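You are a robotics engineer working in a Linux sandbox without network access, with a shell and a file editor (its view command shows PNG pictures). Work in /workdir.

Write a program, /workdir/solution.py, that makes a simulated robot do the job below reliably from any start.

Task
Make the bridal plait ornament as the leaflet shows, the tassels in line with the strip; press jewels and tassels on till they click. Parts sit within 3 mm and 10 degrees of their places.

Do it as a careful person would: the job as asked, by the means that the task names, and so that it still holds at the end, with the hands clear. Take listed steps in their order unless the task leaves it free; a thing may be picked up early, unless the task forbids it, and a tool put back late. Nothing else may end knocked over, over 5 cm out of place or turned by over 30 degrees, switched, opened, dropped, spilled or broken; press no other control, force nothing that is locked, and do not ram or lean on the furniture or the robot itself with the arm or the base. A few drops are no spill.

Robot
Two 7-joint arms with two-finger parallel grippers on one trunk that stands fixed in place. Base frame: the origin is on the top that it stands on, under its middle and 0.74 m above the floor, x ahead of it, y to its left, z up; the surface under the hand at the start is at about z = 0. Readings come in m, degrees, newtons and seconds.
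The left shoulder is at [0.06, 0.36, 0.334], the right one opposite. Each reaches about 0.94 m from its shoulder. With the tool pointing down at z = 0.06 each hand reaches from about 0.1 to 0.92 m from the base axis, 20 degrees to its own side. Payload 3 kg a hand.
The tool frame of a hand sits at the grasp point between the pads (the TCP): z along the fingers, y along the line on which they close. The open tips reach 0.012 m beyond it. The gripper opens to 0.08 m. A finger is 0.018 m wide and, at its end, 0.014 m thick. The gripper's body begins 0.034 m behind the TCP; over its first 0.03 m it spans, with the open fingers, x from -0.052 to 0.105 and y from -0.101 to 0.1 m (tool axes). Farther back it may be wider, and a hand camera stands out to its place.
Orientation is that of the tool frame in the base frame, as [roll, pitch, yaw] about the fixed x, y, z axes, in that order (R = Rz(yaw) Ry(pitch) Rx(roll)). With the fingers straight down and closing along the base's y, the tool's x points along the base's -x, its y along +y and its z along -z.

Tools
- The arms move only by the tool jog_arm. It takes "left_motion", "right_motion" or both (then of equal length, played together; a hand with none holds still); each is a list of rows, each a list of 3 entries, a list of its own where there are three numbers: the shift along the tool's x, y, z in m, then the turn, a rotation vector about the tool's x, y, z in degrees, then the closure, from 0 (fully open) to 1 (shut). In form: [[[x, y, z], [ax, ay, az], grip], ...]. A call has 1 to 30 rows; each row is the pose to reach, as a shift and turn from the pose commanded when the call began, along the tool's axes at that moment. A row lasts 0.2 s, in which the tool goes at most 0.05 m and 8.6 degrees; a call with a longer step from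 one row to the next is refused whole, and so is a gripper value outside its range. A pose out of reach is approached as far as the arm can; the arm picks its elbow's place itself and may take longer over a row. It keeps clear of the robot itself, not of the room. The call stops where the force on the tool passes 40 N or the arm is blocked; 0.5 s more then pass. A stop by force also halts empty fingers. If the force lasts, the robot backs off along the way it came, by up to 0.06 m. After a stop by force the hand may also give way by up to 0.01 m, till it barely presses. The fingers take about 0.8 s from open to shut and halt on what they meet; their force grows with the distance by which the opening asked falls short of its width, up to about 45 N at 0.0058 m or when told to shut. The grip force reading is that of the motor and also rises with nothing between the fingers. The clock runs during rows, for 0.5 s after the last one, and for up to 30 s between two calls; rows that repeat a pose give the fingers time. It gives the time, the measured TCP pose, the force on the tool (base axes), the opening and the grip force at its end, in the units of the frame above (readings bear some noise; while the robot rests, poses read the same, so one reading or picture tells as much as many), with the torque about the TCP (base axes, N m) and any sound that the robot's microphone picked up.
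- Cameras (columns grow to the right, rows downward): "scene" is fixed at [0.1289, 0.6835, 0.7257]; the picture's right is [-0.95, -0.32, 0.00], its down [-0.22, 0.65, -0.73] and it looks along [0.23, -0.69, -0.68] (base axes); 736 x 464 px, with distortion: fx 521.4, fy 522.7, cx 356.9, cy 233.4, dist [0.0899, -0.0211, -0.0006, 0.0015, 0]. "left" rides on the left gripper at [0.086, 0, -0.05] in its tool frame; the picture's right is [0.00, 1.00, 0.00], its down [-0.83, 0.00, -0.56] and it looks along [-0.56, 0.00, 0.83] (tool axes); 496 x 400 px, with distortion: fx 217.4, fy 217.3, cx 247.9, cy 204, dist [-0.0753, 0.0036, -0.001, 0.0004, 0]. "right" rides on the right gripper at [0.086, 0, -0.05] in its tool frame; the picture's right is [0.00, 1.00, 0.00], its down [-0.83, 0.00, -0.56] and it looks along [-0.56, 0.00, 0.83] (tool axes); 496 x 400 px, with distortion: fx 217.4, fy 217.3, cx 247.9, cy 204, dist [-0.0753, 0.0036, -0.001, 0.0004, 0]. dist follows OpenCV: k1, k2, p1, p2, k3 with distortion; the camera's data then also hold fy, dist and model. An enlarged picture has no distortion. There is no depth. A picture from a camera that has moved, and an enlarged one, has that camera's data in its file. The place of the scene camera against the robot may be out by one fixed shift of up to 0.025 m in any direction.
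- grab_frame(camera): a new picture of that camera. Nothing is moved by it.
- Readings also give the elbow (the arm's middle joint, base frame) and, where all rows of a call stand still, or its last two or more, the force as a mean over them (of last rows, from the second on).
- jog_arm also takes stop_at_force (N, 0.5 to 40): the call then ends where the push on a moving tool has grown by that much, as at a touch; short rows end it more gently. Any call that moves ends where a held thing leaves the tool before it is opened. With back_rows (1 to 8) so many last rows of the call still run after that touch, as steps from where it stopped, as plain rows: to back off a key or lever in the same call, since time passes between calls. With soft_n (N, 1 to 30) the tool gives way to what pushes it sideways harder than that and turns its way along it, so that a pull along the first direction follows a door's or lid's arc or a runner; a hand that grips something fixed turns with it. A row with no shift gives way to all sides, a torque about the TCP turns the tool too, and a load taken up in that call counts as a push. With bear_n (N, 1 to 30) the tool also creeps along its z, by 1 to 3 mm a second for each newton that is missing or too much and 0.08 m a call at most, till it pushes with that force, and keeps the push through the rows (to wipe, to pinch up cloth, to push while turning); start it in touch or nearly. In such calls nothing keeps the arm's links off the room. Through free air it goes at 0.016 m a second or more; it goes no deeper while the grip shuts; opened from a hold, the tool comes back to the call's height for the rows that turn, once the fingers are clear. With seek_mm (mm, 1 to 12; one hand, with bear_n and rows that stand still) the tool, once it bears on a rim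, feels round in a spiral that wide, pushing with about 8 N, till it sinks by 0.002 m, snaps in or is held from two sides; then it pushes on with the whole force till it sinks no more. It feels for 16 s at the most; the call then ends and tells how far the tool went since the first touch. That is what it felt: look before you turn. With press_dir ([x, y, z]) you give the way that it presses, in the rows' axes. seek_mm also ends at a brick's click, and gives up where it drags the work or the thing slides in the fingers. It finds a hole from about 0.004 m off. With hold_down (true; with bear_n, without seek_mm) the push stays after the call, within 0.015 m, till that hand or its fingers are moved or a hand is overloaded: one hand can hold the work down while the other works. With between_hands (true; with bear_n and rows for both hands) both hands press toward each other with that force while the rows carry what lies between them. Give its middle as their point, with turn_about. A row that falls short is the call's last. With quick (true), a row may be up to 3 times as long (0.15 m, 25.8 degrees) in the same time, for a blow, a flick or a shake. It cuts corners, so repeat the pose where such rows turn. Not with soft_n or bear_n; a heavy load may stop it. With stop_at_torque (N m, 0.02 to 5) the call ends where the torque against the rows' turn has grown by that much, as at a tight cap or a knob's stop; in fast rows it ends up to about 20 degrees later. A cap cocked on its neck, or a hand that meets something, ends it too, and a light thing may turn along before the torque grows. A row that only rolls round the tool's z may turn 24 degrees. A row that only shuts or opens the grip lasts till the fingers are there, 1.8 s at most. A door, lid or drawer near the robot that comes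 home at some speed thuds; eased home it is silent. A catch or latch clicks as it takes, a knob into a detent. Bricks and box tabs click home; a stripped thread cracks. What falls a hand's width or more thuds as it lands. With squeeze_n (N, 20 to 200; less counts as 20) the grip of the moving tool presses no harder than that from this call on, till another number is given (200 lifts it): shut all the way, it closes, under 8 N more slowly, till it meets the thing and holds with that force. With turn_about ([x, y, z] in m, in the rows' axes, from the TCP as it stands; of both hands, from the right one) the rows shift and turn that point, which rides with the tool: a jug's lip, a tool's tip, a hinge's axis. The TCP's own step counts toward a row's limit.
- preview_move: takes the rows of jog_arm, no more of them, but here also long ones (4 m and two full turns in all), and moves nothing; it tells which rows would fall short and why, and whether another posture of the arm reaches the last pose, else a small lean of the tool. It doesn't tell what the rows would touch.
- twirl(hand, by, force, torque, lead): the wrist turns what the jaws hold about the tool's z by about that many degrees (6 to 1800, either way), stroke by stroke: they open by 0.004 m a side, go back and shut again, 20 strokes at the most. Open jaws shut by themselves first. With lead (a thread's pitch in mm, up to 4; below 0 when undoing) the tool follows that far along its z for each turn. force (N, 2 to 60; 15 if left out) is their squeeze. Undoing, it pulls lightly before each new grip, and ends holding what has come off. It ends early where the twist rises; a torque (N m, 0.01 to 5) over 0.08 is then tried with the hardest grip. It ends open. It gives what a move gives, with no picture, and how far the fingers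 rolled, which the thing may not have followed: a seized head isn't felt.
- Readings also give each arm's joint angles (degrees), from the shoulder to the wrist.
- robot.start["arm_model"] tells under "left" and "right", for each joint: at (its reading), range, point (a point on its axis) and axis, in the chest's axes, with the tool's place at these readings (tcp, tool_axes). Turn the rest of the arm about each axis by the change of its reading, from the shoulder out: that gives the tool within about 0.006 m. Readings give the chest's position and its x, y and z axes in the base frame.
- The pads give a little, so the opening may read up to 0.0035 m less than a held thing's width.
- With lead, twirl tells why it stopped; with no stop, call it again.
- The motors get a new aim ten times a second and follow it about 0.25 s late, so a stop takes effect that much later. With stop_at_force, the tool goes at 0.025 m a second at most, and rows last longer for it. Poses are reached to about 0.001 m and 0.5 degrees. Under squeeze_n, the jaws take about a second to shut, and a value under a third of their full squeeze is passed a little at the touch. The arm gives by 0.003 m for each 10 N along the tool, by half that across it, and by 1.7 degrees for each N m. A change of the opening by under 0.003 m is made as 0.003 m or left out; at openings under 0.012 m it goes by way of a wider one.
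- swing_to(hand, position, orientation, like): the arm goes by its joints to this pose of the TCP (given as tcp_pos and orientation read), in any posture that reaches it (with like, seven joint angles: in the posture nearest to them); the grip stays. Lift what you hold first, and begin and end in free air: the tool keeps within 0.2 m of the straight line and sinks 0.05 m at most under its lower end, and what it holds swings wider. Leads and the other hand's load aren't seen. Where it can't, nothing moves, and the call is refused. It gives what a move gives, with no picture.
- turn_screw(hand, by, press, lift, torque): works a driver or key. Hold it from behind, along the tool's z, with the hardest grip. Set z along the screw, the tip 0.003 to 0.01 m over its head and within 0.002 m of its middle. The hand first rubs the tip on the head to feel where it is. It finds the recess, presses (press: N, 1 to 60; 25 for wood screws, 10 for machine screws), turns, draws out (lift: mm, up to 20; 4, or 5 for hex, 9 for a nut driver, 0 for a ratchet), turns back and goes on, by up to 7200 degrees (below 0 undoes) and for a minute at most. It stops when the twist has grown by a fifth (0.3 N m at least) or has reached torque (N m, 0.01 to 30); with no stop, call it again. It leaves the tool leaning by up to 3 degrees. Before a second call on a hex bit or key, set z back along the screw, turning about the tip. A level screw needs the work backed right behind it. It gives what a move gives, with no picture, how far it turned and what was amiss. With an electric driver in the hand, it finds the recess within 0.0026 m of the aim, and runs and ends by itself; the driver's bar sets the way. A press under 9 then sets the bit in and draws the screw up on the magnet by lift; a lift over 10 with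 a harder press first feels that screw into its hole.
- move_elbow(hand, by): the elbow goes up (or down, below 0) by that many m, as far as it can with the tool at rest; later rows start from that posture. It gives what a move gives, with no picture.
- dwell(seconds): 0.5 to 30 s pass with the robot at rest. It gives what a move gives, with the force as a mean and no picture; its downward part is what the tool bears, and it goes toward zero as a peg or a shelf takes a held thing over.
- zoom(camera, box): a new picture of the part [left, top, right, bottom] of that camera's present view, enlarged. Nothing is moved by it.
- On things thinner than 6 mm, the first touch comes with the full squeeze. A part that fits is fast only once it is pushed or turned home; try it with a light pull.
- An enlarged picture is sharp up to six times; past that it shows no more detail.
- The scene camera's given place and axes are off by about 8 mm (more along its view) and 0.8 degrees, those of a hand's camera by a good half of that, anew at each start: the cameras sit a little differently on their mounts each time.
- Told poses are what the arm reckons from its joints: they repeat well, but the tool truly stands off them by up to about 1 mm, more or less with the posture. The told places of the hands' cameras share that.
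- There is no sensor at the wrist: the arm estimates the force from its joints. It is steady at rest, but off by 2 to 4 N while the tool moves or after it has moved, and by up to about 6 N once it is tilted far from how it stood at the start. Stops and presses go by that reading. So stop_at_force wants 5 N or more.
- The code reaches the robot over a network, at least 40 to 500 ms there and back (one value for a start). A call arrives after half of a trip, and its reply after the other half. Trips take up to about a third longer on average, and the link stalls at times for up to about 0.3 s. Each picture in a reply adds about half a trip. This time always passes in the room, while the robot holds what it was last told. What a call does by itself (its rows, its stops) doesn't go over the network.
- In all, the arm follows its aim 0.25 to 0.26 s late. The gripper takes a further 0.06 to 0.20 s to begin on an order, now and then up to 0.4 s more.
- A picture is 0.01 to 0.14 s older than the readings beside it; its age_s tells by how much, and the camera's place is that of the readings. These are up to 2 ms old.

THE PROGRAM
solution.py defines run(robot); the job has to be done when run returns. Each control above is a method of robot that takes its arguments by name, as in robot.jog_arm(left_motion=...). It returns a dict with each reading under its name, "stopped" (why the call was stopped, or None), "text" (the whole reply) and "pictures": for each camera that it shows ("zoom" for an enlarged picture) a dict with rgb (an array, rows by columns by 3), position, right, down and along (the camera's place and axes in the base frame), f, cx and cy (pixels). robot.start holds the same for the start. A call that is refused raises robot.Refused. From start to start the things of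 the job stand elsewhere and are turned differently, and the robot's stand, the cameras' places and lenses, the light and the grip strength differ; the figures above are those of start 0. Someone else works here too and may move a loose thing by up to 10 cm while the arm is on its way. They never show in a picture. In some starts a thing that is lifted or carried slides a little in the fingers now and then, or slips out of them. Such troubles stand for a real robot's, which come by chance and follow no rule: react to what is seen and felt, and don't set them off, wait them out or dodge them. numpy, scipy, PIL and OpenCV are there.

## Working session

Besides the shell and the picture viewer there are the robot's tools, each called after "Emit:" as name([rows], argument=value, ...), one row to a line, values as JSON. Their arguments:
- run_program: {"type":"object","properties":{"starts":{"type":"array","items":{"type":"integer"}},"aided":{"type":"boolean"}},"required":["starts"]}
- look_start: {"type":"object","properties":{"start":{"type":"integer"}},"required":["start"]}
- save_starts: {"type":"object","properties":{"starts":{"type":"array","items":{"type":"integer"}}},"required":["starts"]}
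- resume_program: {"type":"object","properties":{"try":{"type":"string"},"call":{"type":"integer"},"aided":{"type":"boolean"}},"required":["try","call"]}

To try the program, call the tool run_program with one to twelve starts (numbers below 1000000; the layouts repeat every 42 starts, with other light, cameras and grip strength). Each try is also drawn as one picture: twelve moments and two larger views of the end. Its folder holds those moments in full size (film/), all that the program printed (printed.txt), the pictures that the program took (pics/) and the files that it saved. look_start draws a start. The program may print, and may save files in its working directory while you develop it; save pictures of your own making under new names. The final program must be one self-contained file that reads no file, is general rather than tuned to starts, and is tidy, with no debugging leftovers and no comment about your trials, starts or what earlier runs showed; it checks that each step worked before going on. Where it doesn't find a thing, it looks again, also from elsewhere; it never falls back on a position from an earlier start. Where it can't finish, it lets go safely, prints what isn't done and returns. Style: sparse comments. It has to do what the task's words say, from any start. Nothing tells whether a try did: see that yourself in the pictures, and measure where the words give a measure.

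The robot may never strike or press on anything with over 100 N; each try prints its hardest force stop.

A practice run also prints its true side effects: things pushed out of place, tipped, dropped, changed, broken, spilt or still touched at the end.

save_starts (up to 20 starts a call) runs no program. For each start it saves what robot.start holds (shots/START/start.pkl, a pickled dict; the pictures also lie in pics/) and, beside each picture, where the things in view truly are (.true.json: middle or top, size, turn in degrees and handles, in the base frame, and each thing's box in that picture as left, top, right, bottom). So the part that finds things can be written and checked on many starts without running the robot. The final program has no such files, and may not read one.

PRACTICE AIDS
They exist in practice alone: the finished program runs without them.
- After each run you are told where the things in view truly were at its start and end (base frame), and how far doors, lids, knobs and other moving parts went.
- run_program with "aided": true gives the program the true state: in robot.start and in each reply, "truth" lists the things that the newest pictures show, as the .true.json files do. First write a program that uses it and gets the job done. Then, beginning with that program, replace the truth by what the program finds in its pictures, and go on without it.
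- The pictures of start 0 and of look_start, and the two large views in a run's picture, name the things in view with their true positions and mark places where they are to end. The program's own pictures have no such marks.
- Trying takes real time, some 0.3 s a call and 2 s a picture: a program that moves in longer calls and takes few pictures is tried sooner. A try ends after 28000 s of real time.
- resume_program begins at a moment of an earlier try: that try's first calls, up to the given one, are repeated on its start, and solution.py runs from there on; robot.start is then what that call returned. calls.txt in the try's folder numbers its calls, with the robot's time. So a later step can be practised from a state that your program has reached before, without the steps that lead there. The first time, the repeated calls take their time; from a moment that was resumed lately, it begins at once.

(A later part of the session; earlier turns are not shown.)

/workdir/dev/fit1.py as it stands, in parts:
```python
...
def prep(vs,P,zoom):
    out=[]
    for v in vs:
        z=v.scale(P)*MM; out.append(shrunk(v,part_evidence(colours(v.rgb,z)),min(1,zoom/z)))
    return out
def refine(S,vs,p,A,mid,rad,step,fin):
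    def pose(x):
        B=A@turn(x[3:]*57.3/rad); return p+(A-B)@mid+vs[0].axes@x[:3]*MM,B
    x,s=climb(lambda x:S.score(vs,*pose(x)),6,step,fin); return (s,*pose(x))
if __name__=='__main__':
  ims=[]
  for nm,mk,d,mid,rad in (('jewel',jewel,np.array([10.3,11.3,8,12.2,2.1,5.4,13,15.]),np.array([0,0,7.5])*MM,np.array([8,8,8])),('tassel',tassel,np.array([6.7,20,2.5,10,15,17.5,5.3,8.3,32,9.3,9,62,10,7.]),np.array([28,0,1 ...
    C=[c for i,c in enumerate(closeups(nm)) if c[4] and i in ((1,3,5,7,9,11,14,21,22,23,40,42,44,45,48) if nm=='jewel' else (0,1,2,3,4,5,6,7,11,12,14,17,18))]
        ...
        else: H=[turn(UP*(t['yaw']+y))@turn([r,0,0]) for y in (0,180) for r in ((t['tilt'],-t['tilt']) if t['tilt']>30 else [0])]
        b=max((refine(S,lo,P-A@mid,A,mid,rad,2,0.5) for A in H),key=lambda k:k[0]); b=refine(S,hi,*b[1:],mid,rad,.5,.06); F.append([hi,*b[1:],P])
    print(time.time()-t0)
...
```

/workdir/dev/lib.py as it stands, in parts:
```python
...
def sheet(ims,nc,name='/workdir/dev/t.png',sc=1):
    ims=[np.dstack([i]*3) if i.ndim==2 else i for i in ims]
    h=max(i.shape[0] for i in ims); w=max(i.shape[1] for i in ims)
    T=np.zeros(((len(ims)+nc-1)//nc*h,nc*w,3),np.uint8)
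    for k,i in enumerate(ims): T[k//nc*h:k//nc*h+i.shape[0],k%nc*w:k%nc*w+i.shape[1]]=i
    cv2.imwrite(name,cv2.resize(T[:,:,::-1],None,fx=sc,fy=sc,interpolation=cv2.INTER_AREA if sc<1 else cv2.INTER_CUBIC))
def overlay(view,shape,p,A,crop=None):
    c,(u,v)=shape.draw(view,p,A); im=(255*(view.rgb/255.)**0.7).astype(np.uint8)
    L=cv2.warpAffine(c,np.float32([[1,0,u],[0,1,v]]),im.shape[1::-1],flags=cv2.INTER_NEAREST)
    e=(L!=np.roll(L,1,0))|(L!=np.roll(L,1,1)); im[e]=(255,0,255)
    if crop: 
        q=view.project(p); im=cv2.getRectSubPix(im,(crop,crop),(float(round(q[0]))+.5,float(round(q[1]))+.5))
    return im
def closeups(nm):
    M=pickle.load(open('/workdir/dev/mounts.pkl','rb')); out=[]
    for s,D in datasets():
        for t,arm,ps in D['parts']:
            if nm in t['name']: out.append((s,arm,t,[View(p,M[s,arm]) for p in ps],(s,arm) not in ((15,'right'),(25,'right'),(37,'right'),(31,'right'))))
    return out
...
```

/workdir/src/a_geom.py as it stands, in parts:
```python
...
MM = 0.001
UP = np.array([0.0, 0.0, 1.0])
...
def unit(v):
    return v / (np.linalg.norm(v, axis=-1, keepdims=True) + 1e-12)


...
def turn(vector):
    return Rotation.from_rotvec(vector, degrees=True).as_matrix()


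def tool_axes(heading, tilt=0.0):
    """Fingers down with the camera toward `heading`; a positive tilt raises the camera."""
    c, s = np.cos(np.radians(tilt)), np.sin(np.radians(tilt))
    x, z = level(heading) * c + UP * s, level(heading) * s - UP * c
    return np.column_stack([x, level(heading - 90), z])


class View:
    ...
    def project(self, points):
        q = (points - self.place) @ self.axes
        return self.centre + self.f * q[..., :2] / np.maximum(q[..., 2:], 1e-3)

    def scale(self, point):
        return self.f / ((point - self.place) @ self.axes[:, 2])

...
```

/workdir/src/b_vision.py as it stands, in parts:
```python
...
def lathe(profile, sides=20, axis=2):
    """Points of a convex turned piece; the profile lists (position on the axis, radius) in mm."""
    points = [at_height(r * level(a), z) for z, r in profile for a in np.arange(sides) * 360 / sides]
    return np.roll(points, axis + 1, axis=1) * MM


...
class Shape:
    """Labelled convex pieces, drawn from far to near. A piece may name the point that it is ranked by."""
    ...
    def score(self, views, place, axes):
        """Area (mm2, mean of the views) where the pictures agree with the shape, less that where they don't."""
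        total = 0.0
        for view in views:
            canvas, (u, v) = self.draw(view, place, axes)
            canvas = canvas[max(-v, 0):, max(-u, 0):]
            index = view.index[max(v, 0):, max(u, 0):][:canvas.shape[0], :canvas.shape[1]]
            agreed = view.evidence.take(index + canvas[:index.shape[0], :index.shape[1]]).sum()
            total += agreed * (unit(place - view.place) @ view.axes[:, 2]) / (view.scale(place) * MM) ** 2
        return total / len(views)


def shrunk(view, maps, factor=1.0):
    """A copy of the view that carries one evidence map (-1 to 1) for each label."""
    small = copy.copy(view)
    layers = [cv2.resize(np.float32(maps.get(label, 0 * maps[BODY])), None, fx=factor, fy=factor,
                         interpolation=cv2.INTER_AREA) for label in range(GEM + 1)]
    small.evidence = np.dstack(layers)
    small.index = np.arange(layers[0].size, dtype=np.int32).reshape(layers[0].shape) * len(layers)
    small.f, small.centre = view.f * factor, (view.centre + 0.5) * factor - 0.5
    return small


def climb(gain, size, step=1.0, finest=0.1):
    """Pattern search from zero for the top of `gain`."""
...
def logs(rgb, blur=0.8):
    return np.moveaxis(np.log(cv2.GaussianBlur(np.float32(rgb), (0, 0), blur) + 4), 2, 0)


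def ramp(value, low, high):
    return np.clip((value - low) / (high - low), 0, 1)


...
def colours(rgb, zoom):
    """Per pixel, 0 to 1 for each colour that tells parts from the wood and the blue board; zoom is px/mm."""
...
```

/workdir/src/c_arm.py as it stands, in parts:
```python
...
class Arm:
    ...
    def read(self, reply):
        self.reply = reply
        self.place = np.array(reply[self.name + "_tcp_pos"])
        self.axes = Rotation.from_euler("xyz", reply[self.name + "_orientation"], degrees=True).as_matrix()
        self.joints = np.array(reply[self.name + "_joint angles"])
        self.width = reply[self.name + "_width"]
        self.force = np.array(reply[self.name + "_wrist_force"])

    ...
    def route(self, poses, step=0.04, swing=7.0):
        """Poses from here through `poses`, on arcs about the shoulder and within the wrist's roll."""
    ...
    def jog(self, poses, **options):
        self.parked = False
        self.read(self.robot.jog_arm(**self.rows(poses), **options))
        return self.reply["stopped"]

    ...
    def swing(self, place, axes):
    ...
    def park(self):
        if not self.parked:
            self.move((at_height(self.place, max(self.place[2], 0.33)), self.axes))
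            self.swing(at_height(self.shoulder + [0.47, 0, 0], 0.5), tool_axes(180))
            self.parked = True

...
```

View /workdir/dev/t.png

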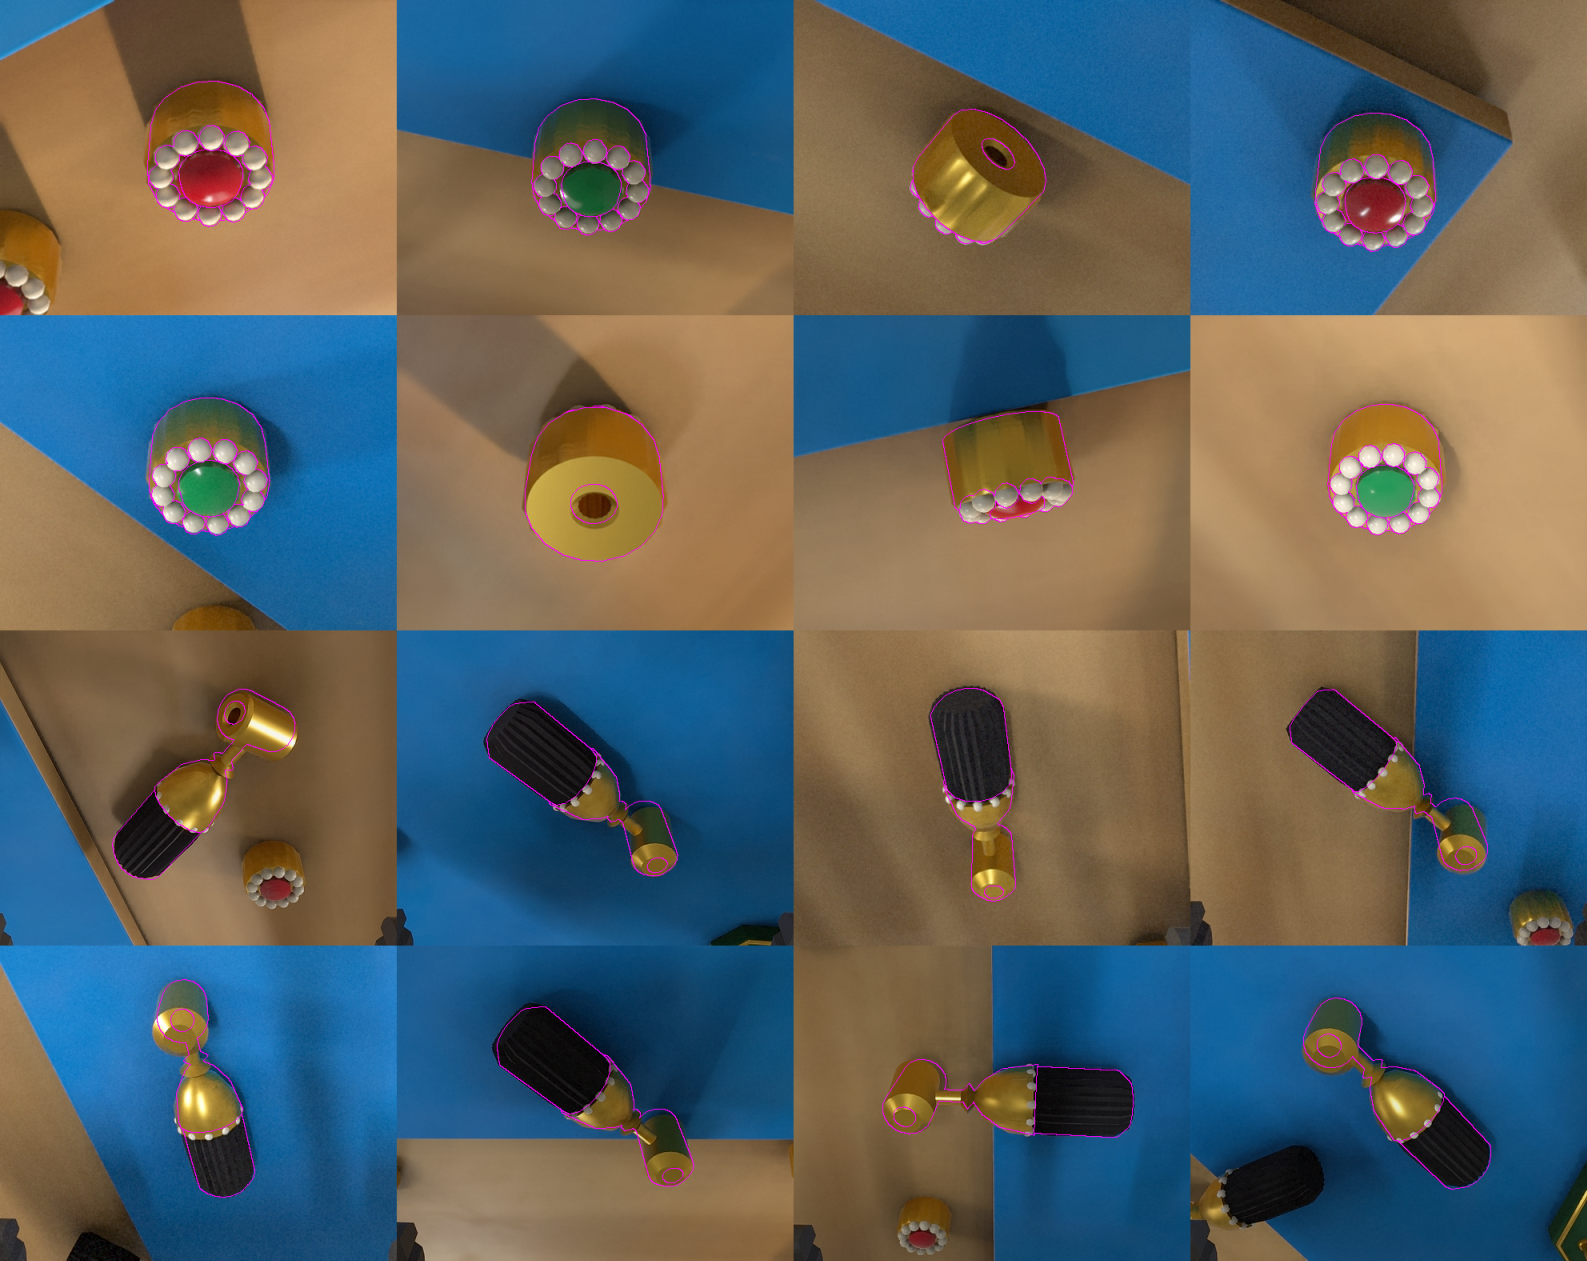

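```bash
cd /workdir && python - <<'E'
s=open('src/b_vision.py').read()
s=s.replace('''            agreed = view.evidence.take(index + canvas[:index.shape[0], :index.shape[1]]).sum()
            total += agreed * (unit(place - view.place) @ view.axes[:, 2]) / (view.scale(place) * MM) ** 2
        return total / len(views)
''','''            total += view.pixel_area * view.evidence.take(index + canvas[:index.shape[0], :index.shape[1]]).sum()
        return total / len(views)

    def fit(self, views, place, axes, freedom=np.eye(6), step=0.5, finest=0.03):
        """Best score and pose nearby. The rows of `freedom` are the shifts and turns that are allowed."""
        middle = self.points.mean(0)

        def pose(x):
            turned = turn(5 * x[3:]) @ axes
            return place + x[:3] * MM + (axes - turned) @ middle, turned

        def image(p, a):
            return np.ravel([view.project(self.points @ a.T + p) / (view.scale(place) * MM) for view in views])

        motion = np.array([image(*pose(x)) for x in freedom]) - image(place, axes)
        sizes, modes = np.linalg.eigh(2 * motion @ motion.T / motion.shape[1])
        basis = (modes / np.sqrt(sizes + 0.04)).T[::-1] @ freedom
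        x, score = climb(lambda x: self.score(views, *pose(x @ basis)), len(basis), step, finest)
        return score, *pose(x @ basis)
''')
s=s.replace('''def shrunk(view, maps, factor=1.0):
    """A copy of the view that carries one evidence map (-1 to 1) for each label."""
    small = copy.copy(view)
''','''def shrunk(view, maps, point, zoom):
    """A copy of the view, with at most `zoom` px/mm at the point, that carries an evidence map for each label."""
    small, factor = copy.copy(view), min(1, zoom / (view.scale(point) * MM))
''').replace('''* factor - 0.5
''','''* factor - 0.5
    small.pixel_area = unit(point - view.place) @ view.axes[:, 2] / (small.scale(point) * MM) ** 2
''')
open('src/b_vision.py','w').write(s)
s=open('dev/fit1.py').read()
s=s.replace("min(1,zoom/z)))","P,zoom))")
i=s.index("    def pose(x):"); j=s.index("if __name__")
s=s[:i]+"    return S.fit(vs,p,A,step=step,finest=fin)\n"+s[j:]
s=s.replace("6.7,20,2.5,10,15,17.5,5.3,8.3,32,9.3,9,62,10,7.","6.9,20.5,2.5,10,15.6,17.5,5,8.6,35.5,10,9.7,62,9.7,6.7").replace("mid,rad,2,0.5)","mid,rad,1,0.25)")
open('dev/fit1.py','w').write(s)
E
python dev/fit1.py
```

```text
7.876226186752319
[10.  11.4  7.9 12.1  1.9  5.  14.  14.6] 393.60468757201926
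[10.  11.4  7.9 12.1  1.9  5.  14.  14.4] 398.34291112875127
[10.  11.4  7.9 12.1  1.9  5.  14.  14.4] 398.3777164669915
[10.  11.4  7.9 12.1  1.9  5.  14.  14.4] 398.3777164669915
[-0.17 -0.56  2.35] 1.9 0.7 429
[-0.83  0.47  3.23] 14.7 1.2 411
[-0.43  0.16 -0.71] 9.8 93.6 365
[-0.66 -0.05  0.57] 12.1 0.1 390
[-0.11  0.06  1.88] 13.4 0.8 426
[ 0.33 -0.53  0.28] 14.8 176.8 402
[-0.69  0.59  0.96] 7.5 43.0 363
[-0.17 -0.01  0.28] -0.2 1.0 442
[ 0.15 -0.12 -0.75] 10.6 92.7 362
[-0.32  0.47  0.85] 12.4 1.8 405
[-0.36 -0.04  0.31] 11.8 0.7 389
[ 0.24 -0.52  1.33] 0.8 2.0 435
[-0.71 -0.45  0.05] 10.2 90.9 360
[ 0.56 -0.62  2.04] 13.5 0.5 396
4.683515787124634
[ 6.9 21.3  3.3 10.  16.  17.9  5.   8.6 35.1 10.1  9.6 62.   9.7  6.9] 1015.2010518978371
[ 6.9 21.3  3.3 10.  16.1 17.9  5.   8.6 35.1 10.1  9.6 62.   9.7  6.8] 1016.3006585892462
[ 6.9 21.3  3.3 10.  16.1 17.9  5.   8.6 35.1 10.1  9.6 62.   9.7  6.8] 1016.5531936688566
[ 6.9 21.3  3.3 10.  16.1 17.9  5.   8.6 35.1 10.1  9.6 62.   9.7  6.8] 1016.5761102200339
[-0.04  0.08  1.3 ] 15.4 108.1 1099
[-1.36  0.46  1.81] 13.8 3.1 1047
[-0.51  0.14 -1.19] -1.1 1.0 1040
[-0.35  0.77  0.04] 13.2 12.7 1027
[-0.03  0.13 -0.14] 12.1 1.8 907
[-0.07  1.37  0.55] 12.4 0.8 1065
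[1.02 0.67 0.48] 12.3 0.6 1068
[ 0.   -0.14  0.72] 12.4 2.3 947
[ 0.66 -0.26  0.64] 12.8 2.6 924
[-0.05 -0.83 -0.08] 11.6 3.4 930
[-0.71  1.01  0.95] 0.9 0.4 1110
[0.1  0.43 0.46] 0.1 0.8 1035
```

```bash
cd /workdir && cat > dev/exp2.py <<'E'

import builtins
_log=open('log.txt','w')
np.set_printoptions(suppress=True,precision=2)
def print(*a): builtins.print(*a,file=_log,flush=True)
def run(robot):
    arms=[Arm(robot,'left'),Arm(robot,'right')]
    for a in arms: a.park()
    a.swing(np.array([0.36,-0.02,0.34]),tool_axes(230)); aim=[np.array([0.36,-0.02,0.34]),tool_axes(230)]
    def go(tag,p,R,step=0.04,**k):
        a.place,a.axes=aim; path=a.route([(np.array(p),R)],step)
        for i in range(0,len(path),30):
            a.place,a.axes=aim; a.jog(path[i:i+30],**k); aim[:]=path[i:i+30][-1]
        print(tag,(a.place-aim[0])*1000,Rotation.from_matrix(a.axes@aim[1].T).as_rotvec(degrees=True),a.joints.round(),a.reply['stopped'])
    for p,h in (([.35,.1,.08],180),([.35,.12,.08],90),([.3,.0,.08],0),([.25,.2,.08],200)):
        p=np.array(p); R=tool_axes(h)
        go('far',p,R); go(' same',p,R); go(' +.5x',p+[.0005,0,0],R); go(' +1y',p+[.0005,0.001,0],R); go(' -5z',p-.005*UP,R,0.003); go(' -20z slow',p-.02*UP,R,0.003,stop_at_force=9); go(' -30z slow',p-.03*UP,R,0.003,stop_at_force=9)
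        if h in (90,0):
            a.read(robot.move_elbow(hand='right',by=0.2)); print('elbow',(a.place-aim[0])*1000,a.joints,a.reply['time_s'],a.reply['text'].split('chest axes')[1][55:])
            go(' same',*aim)
    import time; t=time.time(); x=np.random.rand(500,500)
    for i in range(100): cv2.GaussianBlur(x,(0,0),3)
    print(time.time()-t)
E
cat src/a_geom.py src/c_arm.py dev/exp2.py > solution.py
cat > dev/fit2.py <<'E'
exec(open('/workdir/dev/lib.py').read())
def wreath_evidence(rgb,z):
    r,g,b=logs(rgb); seen=colours(rgb,z)
    bud=ramp(r-g,-0.45,-0.2); stem=ramp(g-r,0.2,0.45)*ramp(r-b,-0.1,0.2)
    dark=ramp(cv2.morphologyEx(r,cv2.MORPH_BLACKHAT,cv2.getStructuringElement(cv2.MORPH_ELLIPSE,(int(8*z)|1,)*2)),0.15,0.5)*bud
    return {BODY:2*bud-1+stem,GEM:stem+0.5*bud-0.0,WHITE:2*seen.white-dark-0.5,HOLE:2*dark-0.5+0.5*bud}
def wreath(R,d): return Shape([(BODY,lathe([(0.5,R-d[0]-3),(d[1],R-d[0]),(d[2],R-d[0]),(d[3],R-d[0]-4)],24),-UP),(GEM,lathe([(d[4],R-d[5])]),-0.5*UP),(WHITE,lathe([(d[6],d[7]),(11.6,d[7])])),(HOLE,lathe([(11.6,d[8])]),UP)])
d=np.array([1,2,6,8.5,7,12,8,6,3.5]); F=[]
C=[c for c in closeups('wreath') if c[4]]
for s,arm,t,vs,_ in C:
    P=np.array(t['centre'])-0.006*UP; R=t['size'][0]*500
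    hi=[shrunk(v,wreath_evidence(v.rgb,v.scale(P)*MM),P,4) for v in vs]
    F.append([R,hi,*wreath(R,d).fit(hi,P,np.eye(3),np.eye(6)[:3])[1:],P])
for it in range(3):
    x,sc=climb(lambda x:(lambda S:sum(S[f[0]].score(*f[1:4]) for f in F))({R:wreath(R,d+x) for R in set(f[0] for f in F)}),len(d),0.4,0.08); d=d+x; print(d,sc/len(F))
    for f in F: f[2:4]=wreath(f[0],d).fit(*f[1:4],np.eye(6)[:3])[1:]
ims=[]
for c,f in zip(C,F):
    S=wreath(f[0],d); s,p,A=S.fit(*f[1:4],np.eye(6)[:5]); print(c[:2],f[0],(f[2]-f[4])*1000,(p-f[4])*1000,np.degrees(np.arccos(A[2,2])).round(1),round(s/f[0]**2/3.14,2))
    ims.append(overlay(c[3][1],S,p,A))
sheet(ims[:12],4,sc=0.6)
E
python dev/fit2.py
```

```text
[0.6 3.3 5.6 9.2 7.2 9.6 8.8 6.6 3.5] 1568.8515007011526
[ 0.2  5.3  5.2 10.   7.9  9.6  9.3  6.7  3.5] 1585.9768560153389
[ 0.2  5.8  5.4 10.5  8.5  9.6  9.9  6.7  3.5] 1591.8091740343184
(6, 'left') 28.5 [ 1.01 -0.02  1.25] [ 1.01 -0.02  1.25] 0.1 0.73
(6, 'left') 24.0 [-0.13 -0.14  1.15] [-0.21 -0.35  1.15] 1.3 0.96
(6, 'left') 19.5 [-0.37 -0.06  0.73] [-0.39 -0.13  0.73] 0.4 0.95
(6, 'left') 24.0 [-0.39 -0.11  0.82] [-0.45 -0.3   0.83] 2.2 0.94
(6, 'right') 28.5 [-0.64  0.82  2.49] [-0.64  0.82  2.49] 0.0 0.9
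(6, 'right') 19.5 [-1.2   0.73  1.35] [-1.22  0.76  1.25] 0.3 0.96
(9, 'left') 28.5 [ 0.19 -0.07 -0.45] [ 0.16 -0.1  -0.45] 0.4 0.69
(9, 'left') 24.0 [-0.03  0.14 -0.63] [-0.22 -0.06 -0.61] 1.8 0.93
(9, 'left') 24.0 [-0.37 -0.12 -1.12] [-0.44 -0.21 -0.75] 1.5 0.91
(9, 'right') 19.5 [-0.    0.13 -0.85] [-0.03  0.13 -0.85] 0.0 0.92
(9, 'right') 28.5 [0.02 0.16 0.67] [0.01 0.1  0.59] 0.5 0.88
(9, 'right') 19.5 [ 0.03  0.05 -0.08] [ 0.03  0.05 -0.08] 0.0 0.95
(18, 'right') 19.5 [ 0.72 -0.08  0.9 ] [ 0.72 -0.08  0.9 ] 0.0 0.95
(25, 'left') 19.5 [0.14 0.27 0.73] [0.14 0.27 0.73] 0.0 0.93
(3, 'right') 19.5 [0.28 0.31 0.6 ] [0.23 0.23 0.6 ] 0.6 0.94
(31, 'left') 28.5 [ 0.44 -0.33 -0.63] [ 0.36 -0.37 -0.72] 0.7 0.82
(31, 'left') 28.5 [ 0.21 -0.05 -0.8 ] [ 0.22 -0.14 -0.61] 1.0 0.88
(31, 'left') 24.0 [-0.08 -0.16 -1.3 ] [-0.28 -0.16 -1.29] 1.2 0.91
(34, 'left') 19.5 [ 0.05 -0.56 -0.51] [ 0.11 -0.63 -0.52] 0.5 0.91
(34, 'left') 24.0 [ 0.29 -0.57  0.31] [ 0.13 -0.54  0.31] 1.2 0.92
(37, 'left') 28.5 [ 0.37 -0.3   0.52] [ 0.27 -0.29  0.18] 0.5 0.9
(37, 'left') 19.5 [ 0.5  -0.03  0.33] [ 0.5  -0.03  0.33] 0.0 0.93
(37, 'left') 24.0 [ 0.3  -0.25  0.74] [ 0.28 -0.1   0.73] 1.2 0.94
```

Emit:
run_program(starts=[0], aided=true)

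```text
start 0: the program ran to its end; ended at 65 s after 38 calls; force stops 0; side effects: none; picture: runs/017_start0/film.png
truly, at the start (base frame, m): large bud wreath middle [0.448, 0.087, 0.028], turned -90.0 degrees; large bud wreath middle [0.448, 0.342, 0.028], turned -59.0 degrees; medium bud wreath middle [0.448, -0.083, 0.028], turned -28.0 degrees; medium bud wreath middle [0.448, 0.257, 0.028], turned 3.0 degrees; small bud wreath middle [0.448, 0.002, 0.028], turned 34.0 degrees; small bud wreath middle [0.448, 0.172, 0.028], turned 65.0 degrees; jewel middle [0.355, -0.256, 0.019], turned -62.0 degrees; jewel middle [0.207, 0.26, 0.007], turned -75.0 degrees; jewel middle [0.229, -0.255, 0.019], turned -13.0 degrees; jewel middle [0.191, -0.032, 0.007], turned 76.0 degrees; jewel middle [0.254, 0.207, 0.019], turned -42.0 degrees; jewel middle [0.312, -0.245, 0.019], turned -130.0 degrees; tassel middle [0.18, 0.176, 0.01], turned -147.0 degrees; tassel middle [0.342, 0.333, 0.022], turned 101.0 degrees; tassel middle [0.235, 0.085, 0.022], turned 80.0 degrees; plait ornament leaflet middle [0.613, 0.08, 0.133], turned -94.0 degrees
truly, at the end (base frame, m): large bud wreath middle [0.448, 0.087, 0.028], turned -90.0 degrees; large bud wreath middle [0.448, 0.342, 0.028], turned -59.0 degrees; medium bud wreath middle [0.448, -0.083, 0.028], turned -28.0 degrees; medium bud wreath middle [0.448, 0.257, 0.028], turned 3.0 degrees; small bud wreath middle [0.448, 0.002, 0.028], turned 34.0 degrees; small bud wreath middle [0.448, 0.172, 0.028], turned 65.0 degrees; jewel middle [0.207, 0.26, 0.007], turned -75.0 degrees; jewel middle [0.191, -0.032, 0.007], turned 76.0 degrees; jewel middle [0.254, 0.207, 0.019], turned -42.0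 degrees; tassel middle [0.18, 0.176, 0.01], turned -147.0 degrees; tassel middle [0.342, 0.333, 0.022], turned 101.0 degrees; tassel middle [0.235, 0.085, 0.022], turned 80.0 degrees; plait board middle [0.353, 0.072, 0.013], turned -90.0 degrees; plait strip middle [0.353, 0.01, 0.025], turned -90.0 degrees; plait ornament leaflet middle [0.613, 0.08, 0.133], turned -94.0 degrees; silk kerchief middle [0.363, 0.559, 0.026], its own corners [[0.255, 0.54, 0.064], [0.275, 0.655, 0.0], [0.503, 0.521, 0.001], [0.413, 0.435, 0.036]], 27% lying open
```

```bash
cd /workdir && cat runs/017_start0/log.txt
```

```text
far [-0.1 -0.5  0.4] [-0.3  0.  -0. ] [ 53.  24.   5. 128.  -4.  28.  61.] None
 same [-0.3 -0.6  0.4] [-0.1 -0.   0.2] [ 53.  24.   5. 128.  -4.  28.  61.] None
 +.5x [ 0.3 -0.3  0.5] [-0.1 -0.   0.2] [ 53.  24.   5. 128.  -4.  28.  61.] None
 +1y [-0.1 -0.2  0.1] [-0.1 -0.   0.2] [ 53.  24.   5. 128.  -4.  28.  61.] None
 -5z [ 0.1 -0.7  0.1] [-0.1 -0.   0.2] [ 53.  25.   5. 128.  -4.  27.  61.] None
 -20z slow [ 0.3 -0.4  0.3] [-0.2 -0.   0.2] [ 53.  27.   4. 128.  -5.  26.  61.] None
 -30z slow [ 0.6 -0.5  0.3] [-0.2 -0.   0.2] [ 53.  28.   4. 127.  -5.  25.  61.] None
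far [ 0.4 -0.2 -0.1] [ 0.1 -0.1 -0. ] [   6.   43.   53.  121.  -52.   43. -177.] None
 same [ 0.4 -0.1 -0.2] [ 0.1 -0.1 -0. ] [   6.   43.   53.  121.  -52.   43. -177.] None
 +.5x [-0.1 -0.1 -0.1] [ 0.1 -0.1 -0. ] [   6.   43.   53.  121.  -52.   43. -177.] None
 +1y [ 0.7 -0.1 -0.3] [-0.  -0.1  0. ] [   6.   43.   53.  121.  -52.   43. -177.] None
 -5z [ 0.7 -0.5  0. ] [ 0.1 -0.1 -0. ] [   6.   43.   52.  121.  -53.   43. -177.] None
 -20z slow [ 0.2 -0.3  0.3] [ 0.1 -0.1 -0. ] [   7.   45.   50.  120.  -54.   42. -176.] None
 -30z slow [ 0.8 -1.  -0.5] [ 0.1 -0.1 -0. ] [   8.   46.   49.  120.  -56.   41. -175.] None
elbow [0.4 0.1 0.3] [  41.1   31.6   16.3  123.3  -18.6   27.3 -198.3] 37.8 
 same [ 0.4 -0.1 -0.1] [ 0.1 -0.1 -0. ] [  41.   32.   16.  123.  -19.   27. -198.] None
far [ 0.3 -0.2  0.1] [ 0.2 -0.   0. ] [  53.   12.    3.  150.   -1.   18. -123.] None
 same [0.  0.5 0.1] [ 0.2 -0.   0. ] [  53.   12.    3.  150.   -2.   18. -123.] None
 +.5x [-0.4  0.5  0.1] [ 0.2 -0.   0. ] [  53.   12.    3.  150.   -1.   18. -123.] None
 +1y [ 0.5 -0.2 -0.2] [ 0.2 -0.   0. ] [  53.   12.    3.  150.   -1.   18. -123.] None
 -5z [-0.4  0.3  0. ] [ 0.2 -0.   0. ] [  53.   13.    3.  150.   -2.   17. -122.] None
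 -20z slow [ 0.   0.3 -0.6] [ 0.2 -0.   0. ] [  53.   16.    2.  149.   -2.   15. -122.] None
 -30z slow [0.  0.1 0. ] [ 0.2 -0.   0. ] [  53.   18.    2.  149.   -3.   14. -122.] None
elbow [0.  0.1 0.2] [  53.4   17.5    2.3  148.8   -2.6   13.5 -121.8] 51.4 
 same [0.  0.1 0.1] [ 0.2 -0.   0. ] [  53.   18.    2.  149.   -3.   14. -122.] None
far [ 0.   0.3 -0.7] [-0.22  0.03 -0.2 ] [ 99.  34. -27. 117.  26.  36.  34.] None
 same [ 0.1  0.3 -0.4] [-0.13  0.06  0.1 ] [ 99.  34. -27. 117.  26.  36.  34.] None
 +.5x [-0.4  0.2 -0.4] [-0.13  0.06  0.1 ] [ 99.  34. -27. 117.  26.  36.  34.] None
 +1y [-0.2 -0.1 -0.5] [-0.13  0.06  0.  ] [ 99.  34. -27. 116.  26.  36.  34.] None
 -5z [ 0.2  0.1 -0.7] [-0.13  0.06  0.1 ] [ 98.  34. -27. 117.  26.  35.  34.] None
 -20z slow [0.1 0.5 0. ] [-0.13  0.06  0.  ] [ 99.  36. -27. 116.  28.  34.  32.] None
 -30z slow [ 0.4  0.3 -0.6] [-0.13  0.06  0.1 ] [ 98.  38. -26. 116.  29.  33.  32.] None
0.5328648090362549
```

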